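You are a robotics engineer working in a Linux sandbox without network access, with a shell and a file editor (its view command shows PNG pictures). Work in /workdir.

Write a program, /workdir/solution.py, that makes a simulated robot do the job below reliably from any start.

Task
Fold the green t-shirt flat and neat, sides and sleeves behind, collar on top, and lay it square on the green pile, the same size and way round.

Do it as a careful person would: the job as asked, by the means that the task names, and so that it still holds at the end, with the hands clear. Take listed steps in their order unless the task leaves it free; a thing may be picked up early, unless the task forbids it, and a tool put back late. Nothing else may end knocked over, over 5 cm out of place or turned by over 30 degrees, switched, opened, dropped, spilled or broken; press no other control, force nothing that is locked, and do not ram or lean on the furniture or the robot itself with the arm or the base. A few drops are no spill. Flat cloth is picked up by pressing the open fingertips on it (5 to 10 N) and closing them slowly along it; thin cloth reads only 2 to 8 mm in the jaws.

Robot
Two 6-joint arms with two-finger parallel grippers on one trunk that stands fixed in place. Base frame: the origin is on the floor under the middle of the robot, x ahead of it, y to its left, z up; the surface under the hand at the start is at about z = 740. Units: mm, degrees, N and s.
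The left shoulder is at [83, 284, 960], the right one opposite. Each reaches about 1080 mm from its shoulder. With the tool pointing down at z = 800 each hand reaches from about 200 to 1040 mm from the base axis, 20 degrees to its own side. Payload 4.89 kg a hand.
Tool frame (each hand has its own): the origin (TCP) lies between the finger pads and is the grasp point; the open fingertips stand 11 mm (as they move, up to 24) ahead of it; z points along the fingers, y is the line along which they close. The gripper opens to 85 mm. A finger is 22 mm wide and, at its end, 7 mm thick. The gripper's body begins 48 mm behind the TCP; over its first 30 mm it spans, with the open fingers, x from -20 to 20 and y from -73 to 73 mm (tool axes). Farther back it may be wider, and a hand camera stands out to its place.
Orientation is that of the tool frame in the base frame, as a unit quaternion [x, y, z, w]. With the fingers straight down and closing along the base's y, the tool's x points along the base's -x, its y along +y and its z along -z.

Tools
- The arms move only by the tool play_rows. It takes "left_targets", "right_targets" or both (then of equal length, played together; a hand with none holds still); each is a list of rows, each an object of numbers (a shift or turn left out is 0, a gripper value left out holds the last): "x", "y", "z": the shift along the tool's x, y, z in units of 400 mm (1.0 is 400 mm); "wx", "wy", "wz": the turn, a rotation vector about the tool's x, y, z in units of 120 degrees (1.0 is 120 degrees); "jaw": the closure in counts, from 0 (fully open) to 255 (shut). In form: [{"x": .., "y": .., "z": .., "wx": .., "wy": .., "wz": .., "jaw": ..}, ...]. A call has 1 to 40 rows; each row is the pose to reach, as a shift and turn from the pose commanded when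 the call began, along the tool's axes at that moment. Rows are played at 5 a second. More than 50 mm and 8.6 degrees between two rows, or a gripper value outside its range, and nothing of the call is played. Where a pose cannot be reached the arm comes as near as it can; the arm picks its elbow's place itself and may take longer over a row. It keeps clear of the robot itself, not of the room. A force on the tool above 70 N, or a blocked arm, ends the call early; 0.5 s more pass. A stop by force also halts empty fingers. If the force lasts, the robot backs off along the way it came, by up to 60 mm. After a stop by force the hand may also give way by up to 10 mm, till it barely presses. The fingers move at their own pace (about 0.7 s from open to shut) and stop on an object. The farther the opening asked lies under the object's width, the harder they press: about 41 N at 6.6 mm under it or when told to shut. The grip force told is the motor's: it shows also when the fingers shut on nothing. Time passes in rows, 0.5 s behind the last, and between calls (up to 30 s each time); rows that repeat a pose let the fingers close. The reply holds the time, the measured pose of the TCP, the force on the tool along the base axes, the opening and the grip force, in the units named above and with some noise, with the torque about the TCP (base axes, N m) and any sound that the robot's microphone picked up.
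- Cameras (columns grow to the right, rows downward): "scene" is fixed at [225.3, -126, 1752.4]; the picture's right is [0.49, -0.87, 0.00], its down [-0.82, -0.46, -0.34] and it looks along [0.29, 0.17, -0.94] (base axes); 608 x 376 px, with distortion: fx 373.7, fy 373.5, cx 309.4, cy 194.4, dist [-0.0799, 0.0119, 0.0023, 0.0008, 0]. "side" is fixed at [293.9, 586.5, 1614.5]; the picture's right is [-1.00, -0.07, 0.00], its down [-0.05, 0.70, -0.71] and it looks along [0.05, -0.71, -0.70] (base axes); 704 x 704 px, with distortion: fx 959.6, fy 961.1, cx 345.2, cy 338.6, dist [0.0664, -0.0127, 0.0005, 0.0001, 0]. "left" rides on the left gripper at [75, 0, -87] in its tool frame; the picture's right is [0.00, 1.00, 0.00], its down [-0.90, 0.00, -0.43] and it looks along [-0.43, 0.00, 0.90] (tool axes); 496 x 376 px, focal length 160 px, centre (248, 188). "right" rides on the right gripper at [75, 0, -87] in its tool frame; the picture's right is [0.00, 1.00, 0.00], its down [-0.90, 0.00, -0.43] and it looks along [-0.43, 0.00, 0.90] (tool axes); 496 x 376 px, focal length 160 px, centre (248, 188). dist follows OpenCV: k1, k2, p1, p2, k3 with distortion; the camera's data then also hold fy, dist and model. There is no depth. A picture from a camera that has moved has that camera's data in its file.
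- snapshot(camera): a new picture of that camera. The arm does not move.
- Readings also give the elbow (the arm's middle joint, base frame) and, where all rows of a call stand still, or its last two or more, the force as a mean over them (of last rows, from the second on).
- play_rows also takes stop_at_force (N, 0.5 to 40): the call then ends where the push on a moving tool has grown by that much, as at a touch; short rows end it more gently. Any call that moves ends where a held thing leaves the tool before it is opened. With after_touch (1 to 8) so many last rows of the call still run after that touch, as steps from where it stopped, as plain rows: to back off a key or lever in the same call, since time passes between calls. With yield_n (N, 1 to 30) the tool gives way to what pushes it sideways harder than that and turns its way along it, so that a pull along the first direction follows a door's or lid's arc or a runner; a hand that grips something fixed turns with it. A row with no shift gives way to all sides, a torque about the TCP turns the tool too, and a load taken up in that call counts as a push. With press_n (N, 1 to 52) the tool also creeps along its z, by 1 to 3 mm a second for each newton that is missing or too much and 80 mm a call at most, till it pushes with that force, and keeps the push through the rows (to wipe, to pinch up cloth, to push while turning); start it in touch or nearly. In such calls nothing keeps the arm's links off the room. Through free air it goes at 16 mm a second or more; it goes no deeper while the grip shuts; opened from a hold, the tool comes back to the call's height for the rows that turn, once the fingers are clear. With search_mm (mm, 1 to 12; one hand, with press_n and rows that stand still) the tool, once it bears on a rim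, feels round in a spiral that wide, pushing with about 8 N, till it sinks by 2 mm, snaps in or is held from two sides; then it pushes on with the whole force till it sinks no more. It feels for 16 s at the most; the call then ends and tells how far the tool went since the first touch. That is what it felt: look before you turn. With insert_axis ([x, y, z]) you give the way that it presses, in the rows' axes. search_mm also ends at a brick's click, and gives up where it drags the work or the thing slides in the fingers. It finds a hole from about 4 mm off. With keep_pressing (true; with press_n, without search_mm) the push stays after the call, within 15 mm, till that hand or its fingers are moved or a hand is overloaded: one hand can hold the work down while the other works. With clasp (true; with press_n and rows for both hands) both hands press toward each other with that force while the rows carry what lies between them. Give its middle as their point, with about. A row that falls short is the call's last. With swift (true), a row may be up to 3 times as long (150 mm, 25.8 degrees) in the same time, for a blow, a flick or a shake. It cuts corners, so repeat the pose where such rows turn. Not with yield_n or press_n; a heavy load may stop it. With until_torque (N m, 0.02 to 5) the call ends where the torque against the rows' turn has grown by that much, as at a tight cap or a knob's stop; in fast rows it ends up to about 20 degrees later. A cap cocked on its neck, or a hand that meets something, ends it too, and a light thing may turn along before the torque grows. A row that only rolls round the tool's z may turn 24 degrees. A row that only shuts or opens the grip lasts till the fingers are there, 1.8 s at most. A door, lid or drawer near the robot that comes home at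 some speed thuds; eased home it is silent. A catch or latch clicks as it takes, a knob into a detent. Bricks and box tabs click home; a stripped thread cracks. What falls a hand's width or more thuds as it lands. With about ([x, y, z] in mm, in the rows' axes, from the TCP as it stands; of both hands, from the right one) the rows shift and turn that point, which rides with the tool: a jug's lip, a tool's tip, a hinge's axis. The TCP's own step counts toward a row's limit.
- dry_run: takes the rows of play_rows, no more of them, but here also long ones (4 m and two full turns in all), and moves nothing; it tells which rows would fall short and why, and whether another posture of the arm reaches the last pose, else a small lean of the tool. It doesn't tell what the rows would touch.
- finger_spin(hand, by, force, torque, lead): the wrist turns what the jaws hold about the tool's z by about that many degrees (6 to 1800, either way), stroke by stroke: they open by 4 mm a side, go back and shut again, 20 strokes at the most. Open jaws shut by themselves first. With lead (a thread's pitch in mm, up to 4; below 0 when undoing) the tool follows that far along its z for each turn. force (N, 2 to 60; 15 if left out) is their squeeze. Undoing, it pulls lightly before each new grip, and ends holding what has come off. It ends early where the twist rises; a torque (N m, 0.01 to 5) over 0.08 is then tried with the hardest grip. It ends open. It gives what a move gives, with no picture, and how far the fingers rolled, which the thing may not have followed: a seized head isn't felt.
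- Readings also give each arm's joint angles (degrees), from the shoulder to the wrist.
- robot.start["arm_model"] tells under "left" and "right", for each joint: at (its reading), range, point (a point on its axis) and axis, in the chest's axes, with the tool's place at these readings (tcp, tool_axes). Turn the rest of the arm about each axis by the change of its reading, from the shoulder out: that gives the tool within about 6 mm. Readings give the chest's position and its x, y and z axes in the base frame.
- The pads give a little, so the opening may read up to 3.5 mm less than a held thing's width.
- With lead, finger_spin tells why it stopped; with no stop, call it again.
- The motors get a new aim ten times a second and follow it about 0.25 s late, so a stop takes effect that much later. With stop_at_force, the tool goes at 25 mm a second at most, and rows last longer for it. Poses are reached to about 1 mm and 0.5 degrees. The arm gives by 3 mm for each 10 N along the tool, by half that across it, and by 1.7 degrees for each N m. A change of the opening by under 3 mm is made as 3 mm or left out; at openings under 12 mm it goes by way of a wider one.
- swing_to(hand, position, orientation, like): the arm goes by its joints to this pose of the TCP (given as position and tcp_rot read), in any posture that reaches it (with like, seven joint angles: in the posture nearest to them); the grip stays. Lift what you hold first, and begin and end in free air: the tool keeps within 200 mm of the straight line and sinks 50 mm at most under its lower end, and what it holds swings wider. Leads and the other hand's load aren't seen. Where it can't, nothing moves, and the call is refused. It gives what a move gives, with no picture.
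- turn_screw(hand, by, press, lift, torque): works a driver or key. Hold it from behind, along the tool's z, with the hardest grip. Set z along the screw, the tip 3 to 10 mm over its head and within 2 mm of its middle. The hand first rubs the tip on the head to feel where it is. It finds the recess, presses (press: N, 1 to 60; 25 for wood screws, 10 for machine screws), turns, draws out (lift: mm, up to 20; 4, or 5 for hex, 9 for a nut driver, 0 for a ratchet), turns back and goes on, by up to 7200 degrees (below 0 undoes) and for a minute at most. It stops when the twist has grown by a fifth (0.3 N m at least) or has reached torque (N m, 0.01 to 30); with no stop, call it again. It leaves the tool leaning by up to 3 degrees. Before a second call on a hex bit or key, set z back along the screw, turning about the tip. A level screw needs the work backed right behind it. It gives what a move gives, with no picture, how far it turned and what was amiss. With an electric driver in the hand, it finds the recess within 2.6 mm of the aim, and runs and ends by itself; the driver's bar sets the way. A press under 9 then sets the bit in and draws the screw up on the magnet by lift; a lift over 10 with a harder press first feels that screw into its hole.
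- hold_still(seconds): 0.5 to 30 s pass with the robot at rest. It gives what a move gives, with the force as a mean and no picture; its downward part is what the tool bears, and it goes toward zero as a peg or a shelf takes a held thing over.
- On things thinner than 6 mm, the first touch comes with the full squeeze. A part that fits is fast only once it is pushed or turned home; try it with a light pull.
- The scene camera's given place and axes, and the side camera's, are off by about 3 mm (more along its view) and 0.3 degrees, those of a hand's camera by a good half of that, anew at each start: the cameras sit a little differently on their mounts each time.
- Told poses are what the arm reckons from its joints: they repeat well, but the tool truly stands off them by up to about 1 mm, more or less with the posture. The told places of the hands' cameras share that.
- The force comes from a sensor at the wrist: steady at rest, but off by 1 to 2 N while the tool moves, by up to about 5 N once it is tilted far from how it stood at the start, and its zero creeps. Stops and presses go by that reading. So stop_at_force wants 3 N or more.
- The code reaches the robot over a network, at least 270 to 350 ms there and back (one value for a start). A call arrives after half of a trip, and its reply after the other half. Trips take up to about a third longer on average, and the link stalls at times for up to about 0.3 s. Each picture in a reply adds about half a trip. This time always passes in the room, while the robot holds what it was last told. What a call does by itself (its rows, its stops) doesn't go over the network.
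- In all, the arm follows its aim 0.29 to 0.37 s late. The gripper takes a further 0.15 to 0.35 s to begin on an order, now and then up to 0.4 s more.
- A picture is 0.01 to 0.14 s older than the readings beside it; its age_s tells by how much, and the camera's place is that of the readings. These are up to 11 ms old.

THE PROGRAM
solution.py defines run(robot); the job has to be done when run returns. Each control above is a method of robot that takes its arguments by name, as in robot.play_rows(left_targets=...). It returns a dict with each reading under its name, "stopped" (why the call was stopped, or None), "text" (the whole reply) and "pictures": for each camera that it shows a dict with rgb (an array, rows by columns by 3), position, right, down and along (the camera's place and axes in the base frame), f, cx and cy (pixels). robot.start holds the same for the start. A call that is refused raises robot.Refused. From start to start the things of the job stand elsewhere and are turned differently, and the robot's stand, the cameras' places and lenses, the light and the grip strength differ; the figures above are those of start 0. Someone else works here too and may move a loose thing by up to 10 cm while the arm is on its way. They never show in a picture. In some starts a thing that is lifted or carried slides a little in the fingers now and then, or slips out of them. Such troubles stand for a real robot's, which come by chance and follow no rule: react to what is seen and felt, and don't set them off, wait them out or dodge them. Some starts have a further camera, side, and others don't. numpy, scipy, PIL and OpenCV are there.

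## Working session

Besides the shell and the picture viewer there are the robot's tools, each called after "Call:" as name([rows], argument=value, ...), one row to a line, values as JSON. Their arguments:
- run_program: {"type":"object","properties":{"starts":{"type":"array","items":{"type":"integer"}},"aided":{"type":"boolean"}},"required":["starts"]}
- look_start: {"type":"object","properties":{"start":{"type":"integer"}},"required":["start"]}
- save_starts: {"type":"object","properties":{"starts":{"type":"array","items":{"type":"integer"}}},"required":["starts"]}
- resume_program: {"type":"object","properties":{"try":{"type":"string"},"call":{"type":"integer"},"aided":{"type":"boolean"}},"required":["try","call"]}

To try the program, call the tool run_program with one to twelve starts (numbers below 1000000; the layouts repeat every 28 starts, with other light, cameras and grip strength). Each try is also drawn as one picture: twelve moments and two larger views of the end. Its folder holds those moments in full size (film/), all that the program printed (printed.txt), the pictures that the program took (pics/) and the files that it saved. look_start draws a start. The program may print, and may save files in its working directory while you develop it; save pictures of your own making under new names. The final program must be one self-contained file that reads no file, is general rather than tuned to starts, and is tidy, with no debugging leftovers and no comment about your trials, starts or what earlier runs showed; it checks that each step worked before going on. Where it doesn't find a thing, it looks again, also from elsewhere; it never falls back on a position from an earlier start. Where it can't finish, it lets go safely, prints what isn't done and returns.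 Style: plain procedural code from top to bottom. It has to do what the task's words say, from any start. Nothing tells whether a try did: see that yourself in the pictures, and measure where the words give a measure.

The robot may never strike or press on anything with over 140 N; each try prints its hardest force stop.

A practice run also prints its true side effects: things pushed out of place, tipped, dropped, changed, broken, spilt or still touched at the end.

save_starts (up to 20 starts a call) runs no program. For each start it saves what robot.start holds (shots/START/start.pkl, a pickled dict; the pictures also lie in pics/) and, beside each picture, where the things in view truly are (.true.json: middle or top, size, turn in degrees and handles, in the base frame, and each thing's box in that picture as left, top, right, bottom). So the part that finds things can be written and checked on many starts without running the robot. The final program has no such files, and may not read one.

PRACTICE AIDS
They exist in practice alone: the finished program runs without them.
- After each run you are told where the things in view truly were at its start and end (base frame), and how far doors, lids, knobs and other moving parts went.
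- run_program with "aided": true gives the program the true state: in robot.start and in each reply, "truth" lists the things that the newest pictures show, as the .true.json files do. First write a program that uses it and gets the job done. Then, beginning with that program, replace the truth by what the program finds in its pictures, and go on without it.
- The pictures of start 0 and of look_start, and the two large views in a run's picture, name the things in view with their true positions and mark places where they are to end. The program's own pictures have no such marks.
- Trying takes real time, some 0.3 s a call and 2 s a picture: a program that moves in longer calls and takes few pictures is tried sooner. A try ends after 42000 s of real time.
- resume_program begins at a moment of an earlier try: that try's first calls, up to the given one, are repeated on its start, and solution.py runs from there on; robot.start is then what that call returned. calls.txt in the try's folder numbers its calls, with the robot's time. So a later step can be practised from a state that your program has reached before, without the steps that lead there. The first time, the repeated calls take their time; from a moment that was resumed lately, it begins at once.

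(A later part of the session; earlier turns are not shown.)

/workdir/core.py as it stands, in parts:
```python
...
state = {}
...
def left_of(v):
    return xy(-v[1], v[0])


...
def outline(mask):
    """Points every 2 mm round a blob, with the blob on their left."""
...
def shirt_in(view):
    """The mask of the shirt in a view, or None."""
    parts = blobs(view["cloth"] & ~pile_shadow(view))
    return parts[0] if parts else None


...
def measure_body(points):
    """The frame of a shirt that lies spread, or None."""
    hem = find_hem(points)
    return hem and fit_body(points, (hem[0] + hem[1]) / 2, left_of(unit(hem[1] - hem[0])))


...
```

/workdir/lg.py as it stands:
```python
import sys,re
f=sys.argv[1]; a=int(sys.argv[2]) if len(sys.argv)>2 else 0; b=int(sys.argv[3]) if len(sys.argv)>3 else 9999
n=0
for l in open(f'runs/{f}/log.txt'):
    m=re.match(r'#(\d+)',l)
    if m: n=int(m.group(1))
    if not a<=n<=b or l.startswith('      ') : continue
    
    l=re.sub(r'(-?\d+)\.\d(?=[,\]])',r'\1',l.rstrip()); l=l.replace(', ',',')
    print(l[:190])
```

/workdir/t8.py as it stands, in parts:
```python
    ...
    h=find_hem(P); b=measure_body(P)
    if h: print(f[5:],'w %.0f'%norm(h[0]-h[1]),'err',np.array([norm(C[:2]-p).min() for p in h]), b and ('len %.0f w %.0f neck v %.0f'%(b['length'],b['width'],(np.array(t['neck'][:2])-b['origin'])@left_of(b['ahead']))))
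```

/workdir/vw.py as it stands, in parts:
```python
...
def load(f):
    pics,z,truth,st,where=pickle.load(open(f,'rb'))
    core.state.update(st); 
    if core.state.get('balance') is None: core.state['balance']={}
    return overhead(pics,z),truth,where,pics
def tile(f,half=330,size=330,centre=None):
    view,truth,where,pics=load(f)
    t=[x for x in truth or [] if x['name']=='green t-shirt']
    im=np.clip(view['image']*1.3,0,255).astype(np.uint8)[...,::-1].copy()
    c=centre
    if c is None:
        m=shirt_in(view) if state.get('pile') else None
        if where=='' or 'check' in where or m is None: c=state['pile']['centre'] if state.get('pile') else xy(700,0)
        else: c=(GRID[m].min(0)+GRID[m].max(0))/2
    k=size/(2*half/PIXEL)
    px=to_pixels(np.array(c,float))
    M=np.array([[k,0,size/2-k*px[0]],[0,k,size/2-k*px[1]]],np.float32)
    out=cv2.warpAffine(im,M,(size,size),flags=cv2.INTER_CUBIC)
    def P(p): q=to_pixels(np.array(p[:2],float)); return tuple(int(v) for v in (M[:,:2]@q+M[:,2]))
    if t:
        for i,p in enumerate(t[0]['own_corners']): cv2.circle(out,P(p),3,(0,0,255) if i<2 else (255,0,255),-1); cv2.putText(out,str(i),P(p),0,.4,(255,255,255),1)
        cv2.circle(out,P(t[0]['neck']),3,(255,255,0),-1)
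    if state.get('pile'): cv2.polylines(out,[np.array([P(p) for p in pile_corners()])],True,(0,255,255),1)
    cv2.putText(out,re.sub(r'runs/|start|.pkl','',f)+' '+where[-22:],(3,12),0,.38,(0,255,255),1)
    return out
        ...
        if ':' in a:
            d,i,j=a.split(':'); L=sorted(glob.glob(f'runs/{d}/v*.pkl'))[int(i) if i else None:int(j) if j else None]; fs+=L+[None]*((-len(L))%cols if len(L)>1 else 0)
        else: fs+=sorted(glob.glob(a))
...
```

View /workdir/pics/a.png

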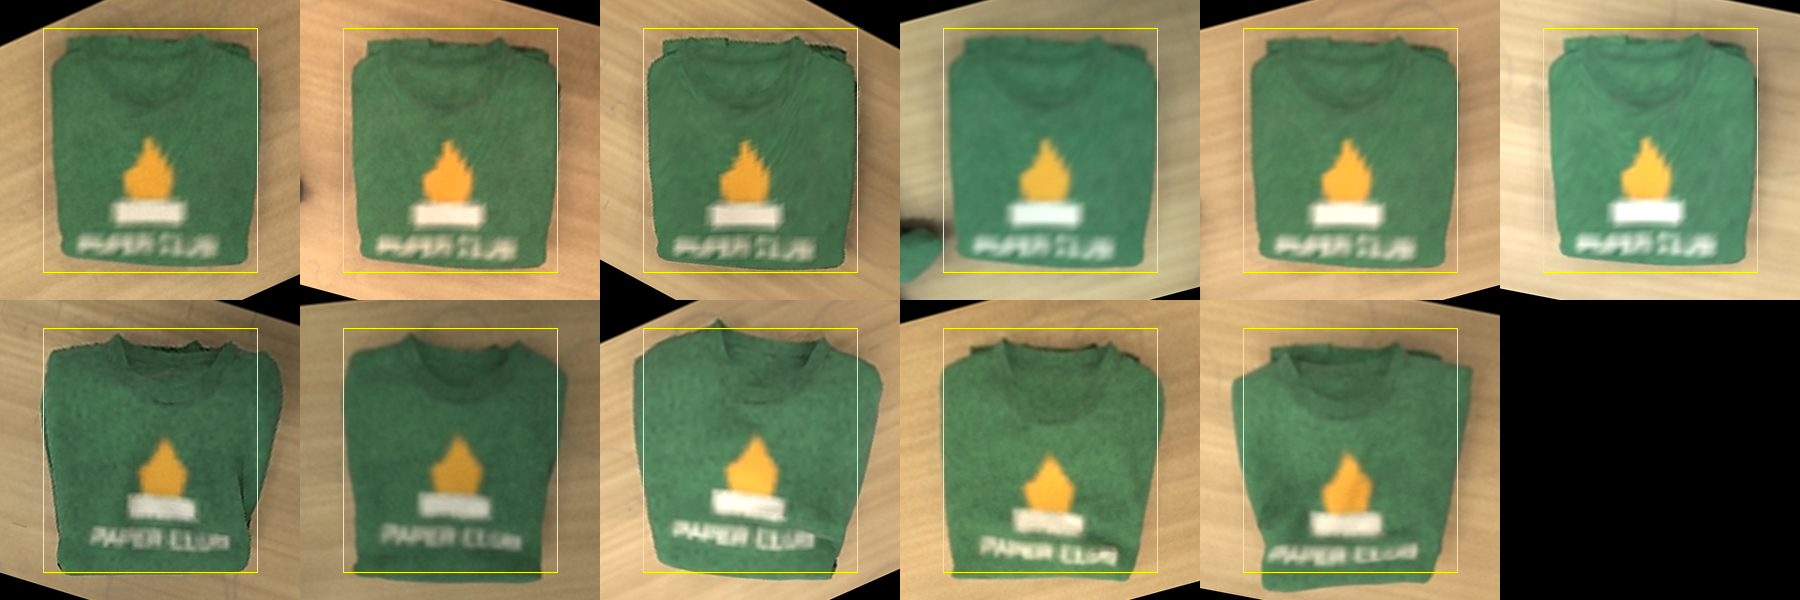

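```bash
cd /workdir; cat > e3.py <<'E'
import glob,pickle,sys,re,numpy as np
from vw import *
np.set_printoptions(precision=0,suppress=True,linewidth=200,legacy='1.25')
def prof(pts,body,us):
    u,v=(pts-body['origin'])@body['ahead'],(pts-body['origin'])@left_of(body['ahead'])
    return np.array([[(v*w)[abs(u-a)<8].max() if (abs(u-a)<8).any() else 0 for a in us] for w in (-1,1)]),u
for d in sys.argv[1:]:
    fs=sorted(glob.glob(f'runs/{d}/v*.pkl')); W=[pickle.load(open(f,'rb'))[4] for f in fs]
    if 'survey' not in W: continue
    i=W.index('survey'); print(d,open(f'runs/{d}/log.txt').readline().strip()[30:])
    view=load(fs[i-1])[0]; pts=outline(shirt_in(view)); body=measure_body(pts); width=body['width']; us=(20,130,240,330,380,420)
    print('   spread',*prof(pts,body,us)[0],'L %.0f W %.0f'%(body['length'],width), 'pileW %.0f'%state['pile']['width'])
    for n,f in enumerate(fs[i:]):
        if W[i+n]!='survey': break
        view,truth,_,_=load(f); pts=outline(shirt_in(view)); p,u=prof(pts,body,us); t=[x for x in truth if x['name']=='green t-shirt'][0]
        print('   ',f[-7:-4],*p,'u %.0f %.0f'%(u.min(),u.max()),'neck v %.0f'%((np.array(t['neck'][:2])-body['origin'])@left_of(body['ahead'])))
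E
python3 e3.py 011_start{24,26,27,28,29,30,31,34,35}
```

```text
011_start24  12, 24, 36), 'end': -1, 'waist': 80, 'short': 2, 'shoulder': 0, 'bite': 8}
   spread [183. 175. 167. 184. 203. 209.] [165. 173. 176. 250. 246. 186.] L 483 W 346 pileW 211
    v10 [ 86.  93. 101. 109. 117. 120.] [158. 168. 169. 247. 242. 180.] u -9 483 neck v 1
    v11 [ 83.  92. 100. 106. 114. 116.] [78. 86. 91. 94. 97. 94.] u -11 480 neck v 2
    v12 [  0.   0.  40. 109. 113. 115.] [ 0.  0. 85. 94. 95. 94.] u 241 485 neck v 0
011_start26  12, 24, 36), 'end': 1, 'waist': 90, 'short': 5, 'shoulder': 0, 'bite': 8}
   spread [179. 174. 164. 167. 175. 149.] [167. 174. 174. 253. 248. 184.] L 480 W 347 pileW 210
    v10 [ 97. 105. 109. 108. 113. 113.] [159. 167. 170. 251. 241. 177.] u -8 481 neck v 2
    v11 [ 90. 100. 106. 109. 115. 116.] [ 82.  91.  95.  99. 101. 100.] u -14 481 neck v 4
    v12 [  0.   0.  38. 108. 112. 111.] [ 0.  0. 91. 97. 98. 99.] u 244 485 neck v 4
011_start27 , 24, 36), 'end': -1, 'waist': 80, 'short': 2, 'shoulder': 0, 'bite': 8}
   spread [178. 176. 172. 191. 207. 209.] [172. 176. 177. 256. 242. 181.] L 479 W 350 pileW 208
    v10 [ 80.  87.  96. 102. 108. 110.] [168. 172. 174. 255. 242. 182.] u -6 481 neck v 1
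    v11 [ 77.  86.  92.  97. 103. 105.] [ 80.  85.  93.  98. 101. 102.] u -11 481 neck v 3
    v12 [  0.   0.  94.  97. 102. 104.] [  0.   0.  91.  96.  99. 100.] u 238 477 neck v 2
011_start28 , 24, 36), 'end': -1, 'waist': 68, 'short': 2, 'shoulder': 0, 'bite': 8}
   spread [185. 170. 168. 187. 207. 189.] [168. 171. 170. 238. 197. 154.] L 471 W 340 pileW 210
    v10 [ 67.  80.  92. 102. 109. 112.] [156. 162. 164. 238. 196. 144.] u -25 470 neck v 0
    v11 [ 65.  78.  90.  99. 106. 108.] [ 67.  82.  90.  96. 100. 103.] u -26 466 neck v 0
    v12 [ 63.  77.  90.  99. 106. 107.] [ 65.  80.  88.  94.  98. 100.] u -12 462 neck v 0
    v13 [  0.   0.  93. 100. 106. 108.] [  0.   0.  86.  94.  98. 100.] u 223 460 neck v 0
011_start29 , 24, 36), 'end': 1, 'waist': 90, 'short': 5, 'shoulder': 0, 'bite': 8}
   spread [182. 174. 166. 190. 212. 206.] [164. 173. 178. 254. 227. 172.] L 484 W 346 pileW 210
    v10 [ 97. 102. 105. 108. 113. 115.] [158. 167. 173. 250. 225. 173.] u -7 485 neck v 5
    v11 [ 95. 102. 105. 103. 108. 110.] [ 84.  89. 100. 103. 107. 106.] u -5 487 neck v 6
    v12 [  0.   0.  33. 108. 109. 109.] [  0.   0.  59. 101. 103. 103.] u 245 483 neck v 3
011_start30  12, 24, 36), 'end': -1, 'waist': 80, 'short': 2, 'shoulder': 0, 'bite': 8}
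   spread [169. 167. 162. 229. 261. 218.] [168. 166. 166. 209. 200. 174.] L 488 W 332 pileW 209
    v10 [ 83.  90.  98. 104. 111. 111.] [160. 161. 163. 209. 199. 173.] u -6 490 neck v -0
    v11 [ 78.  86.  93. 100. 107. 108.] [74. 82. 88. 92. 94. 93.] u -6 486 neck v 2
    v12 [  0.   0.   0. 100. 107. 107.] [ 0.  0.  0. 88. 91. 91.] u 248 492 neck v -1
011_start31  12, 24, 36), 'end': -1, 'waist': 68, 'short': 2, 'shoulder': 0, 'bite': 8}
   spread [183. 175. 169. 195. 211. 206.] [175. 173. 171. 207. 208. 176.] L 483 W 347 pileW 209
    v11 [ 71.  79.  91.  99. 108. 111.] [169. 170. 167. 207. 206. 176.] u -8 482 neck v 2
    v12 [ 67.  76.  86.  95. 103. 107.] [66. 77. 84. 89. 93. 95.] u -9 479 neck v 3
    v13 [  0.   0.  55.  97. 104. 106.] [ 0.  0. 79. 87. 90. 92.] u 240 476 neck v 2
011_start34 , 24, 36), 'end': -1, 'waist': 68, 'short': 2, 'shoulder': 0, 'bite': 8}
   spread [177. 174. 171. 187. 206. 190.] [175. 174. 174. 196. 187. 176.] L 482 W 348 pileW 210
    v11 [61. 69. 75. 74. 74. 72.] [164. 169. 172. 196. 188. 176.] u -4 483 neck v 6
    v12 [53. 65. 74. 76. 76. 74.] [ 70.  83.  90. 108. 112. 101.] u -3 482 neck v 9
    v13 [ 0.  0. 74. 76. 75. 72.] [  0.   0.  86. 111. 102.  98.] u 240 487 neck v 9
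    v14 [ 0.  0. 74. 70. 64. 62.] [  0.   0. 100. 108. 106.  87.] u 195 437 neck v 21
    v15 [174. 197.   0.   0.   0.   0.] [ -86. -114.    0.    0.    0.    0.] u -94 204 neck v -183
011_start35 , 24, 36), 'end': 1, 'waist': 90, 'short': 5, 'shoulder': 0, 'bite': 8}
   spread [180. 173. 167. 233. 249. 177.] [174. 173. 176. 245. 236. 163.] L 475 W 344 pileW 209
    v10 [ 94.  98. 100. 102. 105. 105.] [161. 167. 172. 242. 236. 163.] u -15 476 neck v 1
    v11 [ 89.  94.  96.  99. 101. 101.] [ 83.  91.  96. 102. 107. 102.] u -22 474 neck v 1
    v12 [  0.   0.  98. 100. 103. 102.] [  0.   0. 101. 100. 102.  97.] u 217 462 neck v -1
```

```bash
cd /workdir; grep -h refit runs/011_*/log.txt | cut -c1-40 | sort | uniq -c | grep None; python3 lg.py 011_start34 52 100 | cut -c1-175; python3 - <<'E'
import glob,pickle,numpy as np
for d in sorted(glob.glob('runs/0[01][0178]_start*')):
    fs=sorted(glob.glob(d+'/v0[1-6].pkl')); P=[]
    for f in fs:
        t=pickle.load(open(f,'rb'))[2] or []
        P+=[x['centre'][:2] for x in t if x['name']=='green t-shirt']
    if P and np.ptp(P,axis=0).max()>5: print(d,np.ptp(P,axis=0))
E
grep -c "draw_out/pinch/let_go" runs/0[01][178]_*/log.txt | grep -v ":0"
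```

```text
#54 [2838s] fold_side/fold/pinch/travel t=128.3 l [1011,332,823] F[0,1,0] o45.2 r [980,-39,823] F[-0,-0,1] o46.1 gap 271
#56 [2866s] fold_side/fold/pinch t=130.8 l [1033,333,768] F[-0,1,0] o45.2 r [990,-36,767] F[-0,-0,0] o46.1 gap 268
#57 [2976s] fold_side/fold/pinch t=133.6 l [1022,350,769] F[2,-1,7] o4.8 r [973,-26,766] F[0,-1,5] o2.0 gap 273
#58 [3109s] fold_side/fold/carry t=136.8 l [862,377,777] F[1,0,2] o4.8 r [812,6,778] F[-0,0,1] o2.0 gap 256
#59 [3188s] fold_side/fold/let_go t=138.5 l [863,376,777] F[0,0,0] o32.8 r [812,6,778] F[0,0,0] o32.1 gap 255
#60 [3248s] survey/travel t=142.8 l [834,437,1008] F[1,-0,-0] o32.8 r [805,-9,1009] F[0,-0,-0] o32.1 gap 247
    view v11 after call 62 survey truth [[765,4,755],[675,-27,742],[675,305,741],[853,398,750]] neck [840,443,742] open 0.62 top 778.0
refit {'origin': array([831.53,-23.29]),'ahead': array([0.02,1.  ]),'length': 475.1962849129732,'width': 239.57980816913198}
    plan room 36
#63 [3267s] fold_side/fold/pinch/travel t=149.1 l [663,378,821] F[0,-0,0] o45.6 r [662,-11,821] F[0,-0,0] o46.1 gap 245
#65 [3298s] fold_side/fold/pinch t=151.6 l [663,379,765] F[0,0,1] o45.6 r [661,-10,765] F[0,-0,0] o46.1 gap 244
#66 [3413s] fold_side/fold/pinch t=154.4 l [684,380,765] F[-1,0,8] o2.8 r [682,-8,765] F[-1,-0,5] o2.4 gap 244
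#67 [3523s] fold_side/fold/carry t=157.2 l [792,386,779] F[0,0,0] o2.8 r [841,-0,778] F[-0,0,0] o2.4 gap 245
#68 [3583s] fold_side/fold/let_go t=159.0 l [792,386,779] F[0,0,0] o31.6 r [841,-0,778] F[0,0,0] o32.3 gap 245
#69 [3627s] survey/travel t=162.5 l [883,338,1013] F[0,0,0] o31.6 r [813,53,1013] F[0,-0,0] o32.3 gap 178
    view v12 after call 71 survey truth [[774,4,750],[833,-17,755],[742,340,754],[851,397,752]] neck [837,443,742] open 0.42 top 778.0
refit {'origin': array([811.96,-26.43]),'ahead': array([0.06,1.  ]),'length': 478.7758583305276,'width': 150.07211585930395}
    plan room -34
#72 [3647s] fold_hem/fold/pinch/travel t=169.5 l [854,-28,821] F[0,0,0] o45.6 r [754,-27,822] F[0,-0,1] o45.2 gap 31
#74 [3675s] fold_hem/fold/pinch t=171.9 l [859,-30,767] F[0,1,1] o46.1 r [755,-27,768] F[0,-0,1] o45.2 gap 34
#75 [3777s] fold_hem/fold/pinch t=174.7 l [860,-10,767] F[1,-1,5] o2.8 r [758,-7,767] F[0,-2,6] o2.0 gap 32
#76 [3935s] fold_hem/fold/carry t=179.4 l [888,400,862] F[0,0,1] o2.8 r [779,390,866] F[0,-1,1] o2.0 gap 63
    ! ['right hand out of reach,approached as far as the arm can: row 17 (row 17: joint 3 at its end (1 is at the shoulder); short by 6.0 mm and 1.0 degrees)'] [[0.98,0.199,0.
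#77 [3982s] fold_hem/fold/carry t=180.7 l [888,402,855] F[0,0,1] o2.8 r [778,389,862] F[0,-1,1] o2.0 gap 64
    ! ['right hand out of reach,approached as far as the arm can: row 1 (row 1: joint 3 at its end (1 is at the shoulder); short by 4.0 mm and 0.0 degrees)'] [[0.98,0.199,0,-0
#78 [4019s] fold_hem/fold/set_down t=181.9 l [888,402,856] F[0,0,0] o2.8 r [778,389,862] F[0,-1,1] o2.0 gap 63
#79 [4075s] fold_hem/fold/set_down/let_go t=183.7 l [888,402,856] F[0,0,0] o32.1 r [778,389,862] F[-0,-1,1] o32.1 gap 63
#80 [4084s] survey/travel t=187.8 l [904,423,993] F[0,-0,0] o32.1 r [795,136,992] F[0,-0,0] o32.1 gap 204
    view v13 after call 82 survey truth [[806,418,760],[819,414,746],[742,333,754],[853,390,746]] neck [837,437,742] open 0.23 top 781.0
    plan room 19
#83 [4097s] fold_hem/fold/pinch/travel t=192.1 l [895,206,821] F[0,0,1] o46.1 r [747,221,823] F[0,-0,0] o46.1 gap 35
#85 [4144s] fold_hem/fold/pinch t=194.5 l [895,207,768] F[-1,0,5] o46.1 r [747,221,769] F[0,0,2] o46.1 gap 36
#86 [4314s] fold_hem/fold/pinch t=197.3 l [896,227,771] F[-0,-2,6] o6.4 r [749,241,770] F[0,-2,7] o5.6 gap 35
#87 [4441s] fold_hem/fold/carry t=199.8 l [893,184,792] F[0,0,-0] o6.4 r [746,189,794] F[0,0,-0] o4.8 gap 25
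#88 [4501s] fold_hem/fold/let_go t=201.6 l [893,184,792] F[0,0,-0] o32.3 r [746,189,794] F[0,-0,-0] o32.1 gap 25
#89 [4511s] survey/travel t=204.3 l [903,424,992] F[0,0,0] o32.3 r [795,135,992] F[0,-0,0] o32.1 gap 206
    view v14 after call 91 survey truth [[791,370,760],[807,367,747],[733,283,754],[842,346,747]] neck [823,393,741] open 0.23 top 780.0
packet {'centre': array([820.65,283.8 ]),'ahead': array([0.02,1.  ]),'length': 234.02728175162656,'width': 176.59924042539637}
    plan room -47
#92 [4532s] put_on_pile/pinch/travel t=211.2 l [896,168,824] F[0,-0,1] o50.0 r [744,175,825] F[0,-0,0] o50.0 gap 41
#94 [4563s] put_on_pile/pinch t=213.6 l [896,167,768] F[0,0,3] o50.4 r [745,175,770] F[0,-0,1] o50.0 gap 39
#95 [4681s] put_on_pile/pinch t=216.4 l [893,190,771] F[1,-2,9] o4.3 r [750,198,768] F[0,-3,8] o6.0 gap 33
#96 [4859s] put_on_pile/carry t=222.9 l [994,-127,1055] F[2,0,0] o3.6 r [986,-283,1060] F[-0,2,0] o4.3 gap 107
    ! ['left hand out of reach,approached as far as the arm can: row 27 (row 27: joint 3 at its end (1 is at the shoulder); short by 20.0 mm and 4.0 degrees)'] [[0.638,0.476,0
#97 [4881s] put_on_pile/carry t=224.1 l [994,-128,1054] F[2,-1,-0] o3.6 r [989,-289,1060] F[-0,3,0] o4.3 gap 111
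    ! ['left hand out of reach,approached as far as the arm can: row 1 (row 1: joint 3 at its end (1 is at the shoulder); short by 7.0 mm and 1.0 degrees)'] [[0.636,0.478,0.29
#99 [4933s] put_on_pile/set_down t=226.5 l [992,53,1054] F[1,-17,-1] o3.6 r [986,-133,1061] F[0,19,1] o4.3 gap 139
    ! ['right hand out of reach,approached as far as the arm can: row 5 (row 5: joint 3 at its end (1 is at the shoulder); short by 44.0 mm and 0.0 degrees)'] [[0.639,0.474,0.
#100 [4994s] put_on_pile/set_down/let_go t=229.9 l [991,47,1053] F[1,1,0] o32.3 r [985,-126,1060] F[-0,-0,0] o32.3 gap 129
```

```bash
cd /workdir; cat runs/0*/log.txt | grep -o " o-\?[01]\.[0-9]" | sort | uniq -c; python3 lg.py 011_start28 62 74 | cut -c1-175; grep -h "would meet" -B1 runs/011_start{26,29,32}/log.txt | cut -c1-330; cat p1.py
```

```text
     36  o0.0
      1  o0.4
      1  o1.2
     10  o1.5
     24  o1.6
     15  o1.7
     67  o1.9
#62 [3217s] fold_hem/fold/pinch/travel t=146.7 l [582,-171,821] F[0,0,-0] o45.7 r [485,-173,822] F[-0,-1,-0] o45.7 gap 35
#64 [3244s] fold_hem/fold/pinch t=149.2 l [583,-172,766] F[0,0,0] o45.7 r [485,-173,769] F[-0,-1,-0] o45.7 gap 34
#65 [3349s] fold_hem/fold/pinch t=152.0 l [584,-152,767] F[-0,-1,7] o2.9 r [488,-152,768] F[-1,-3,5] o0.0 gap 32
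#66 [3444s] fold_hem/fold/pinch/let_go t=154.7 l [584,-153,768] F[0,0,-0] o32.0 r [488,-152,768] F[-1,-1,-0] o32.0 gap 32
#67 [3478s] fold_hem/fold/set_down/let_go t=155.9 l [584,-153,768] F[0,0,0] o32.0 r [488,-152,768] F[-0,-1,-0] o32.0 gap 32
#68 [3523s] survey/travel t=161.3 l [626,281,990] F[0,1,-0] o32.0 r [627,61,989] F[0,0,0] o32.0 gap 83
    view v12 after call 70 survey truth [[498,-106,748],[558,-134,760],[591,204,758],[560,256,750]] neck [560,299,742] open 0.45 top 777.0
    plan room 18
#71 [3543s] fold_hem/fold/pinch/travel t=169.2 l [584,-156,820] F[-0,0,-0] o46.1 r [492,-162,823] F[-0,-1,-0] o46.1 gap 33
#73 [3566s] fold_hem/fold/pinch t=171.7 l [585,-155,766] F[0,0,2] o46.4 r [491,-161,768] F[-0,-1,-0] o46.1 gap 34
#74 [3664s] fold_hem/fold/pinch t=174.5 l [586,-136,767] F[-0,-1,7] o3.6 r [494,-140,768] F[-1,-3,7] o2.5 gap 32
#39 [2120s] lay_by_hem/hang_and_lay/carry t=89.5 l [721.7, 343.1, 1209.4] F[-1.7, 0.2, -0.4] o3.2 r [391.3, 316.9, 1202.1] F[2.4, -1.4, 1.6] o2.4 gap 22
    ! ['left hand out of reach, approached as far as the arm can: row 3 (row 3: the arm would meet the other arm; short by 13.0 mm and 1.0 degrees)'] [[-0.001, 1.0, 0.002, 0.005], [-0.001, 0.922, 0.38, -0.08]]
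--
#39 [2294s] lay_by_hem/hang_and_lay/carry t=93.8 l [715.0, 410.9, 1218.3] F[-1.0, 0.2, 0.0] o2.3 r [397.1, 310.4, 1202.7] F[0.6, 1.0, 0.4] o2.7 gap 30
    ! ['left hand out of reach, approached as far as the arm can: row 3 (row 3: the arm would meet the other arm; short by 28.0 mm and 2.0 degrees)'] [[-0.105, 0.994, 0.002, 0.017], [-0.101, 0.969, 0.226, -0.02]]
--
#39 [2171s] lay_by_hem/hang_and_lay/carry t=92.3 l [804.4, 266.5, 1149.8] F[-1.8, 0.5, 0.2] o2.6 r [469.7, 267.4, 1158.0] F[2.4, 1.3, 0.7] o1.6 gap 17
    ! ['right hand out of reach, approached as far as the arm can: row 8 (row 8: the arm would meet the other arm; short by 10.0 mm and 5.0 degrees)'] [[-0.003, 1.0, 0.0, 0.003], [-0.218, 0.962, 0.16, 0.03]]
#40 [2213s] lay_by_hem/hang_and_lay/carry t=93.7 l [804.0, 262.0, 1147.2] F[-1.4, 0.7, 0.7] o2.6 r [469.7, 267.5, 1158.2] F[2.0, 1.3, 0.6] o1.6 gap 17
    ! ['right hand out of reach, approached as far as the arm can: row 1 (row 1: the arm would meet the other arm; short by 7.0 mm and 3.0 degrees)'] [[-0.001, 1.0, 0.0, 0.003], [-0.218, 0.962, 0.161, 0.03]]
from lay import *
import sys
res=[]
def fake(poses,*a,**k):
    res.append(poses); raise StopIteration
core.pinch=fake
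_plan=core.plan
def pl(w,h=()):
    t=time.time(); r=_plan(w,h); print('   room %.0f'%r[1],*report(r[0]),'%.1fs'%(time.time()-t)); return r
core.plan=pl
for k in map(int,sys.argv[1:]):
    setup(k); place=work_place(); near=state['table']['near']; VAR['skews']=(0,12,24,36); print(k,place.round())
    y=min(place[1]+260,state['table']['left']-280); end=min(max(near+15,370)+460,975)
    hem=(xy(end-310,y+15),xy(end-170,y-290)); a=unit(hem[1]-hem[0]); m=np.zeros((660,1000),np.uint8)
    cv2.fillConvexPoly(m,to_pixels(np.array([hem[0],hem[1],hem[1]+left_of(a)*200,hem[0]+left_of(a)*200])).astype(np.int32),1)
    try: lay_by_hem(None,m>0,hem,(hem[1]-hem[0])@[1,1]<0)
    except StopIteration: pass
```

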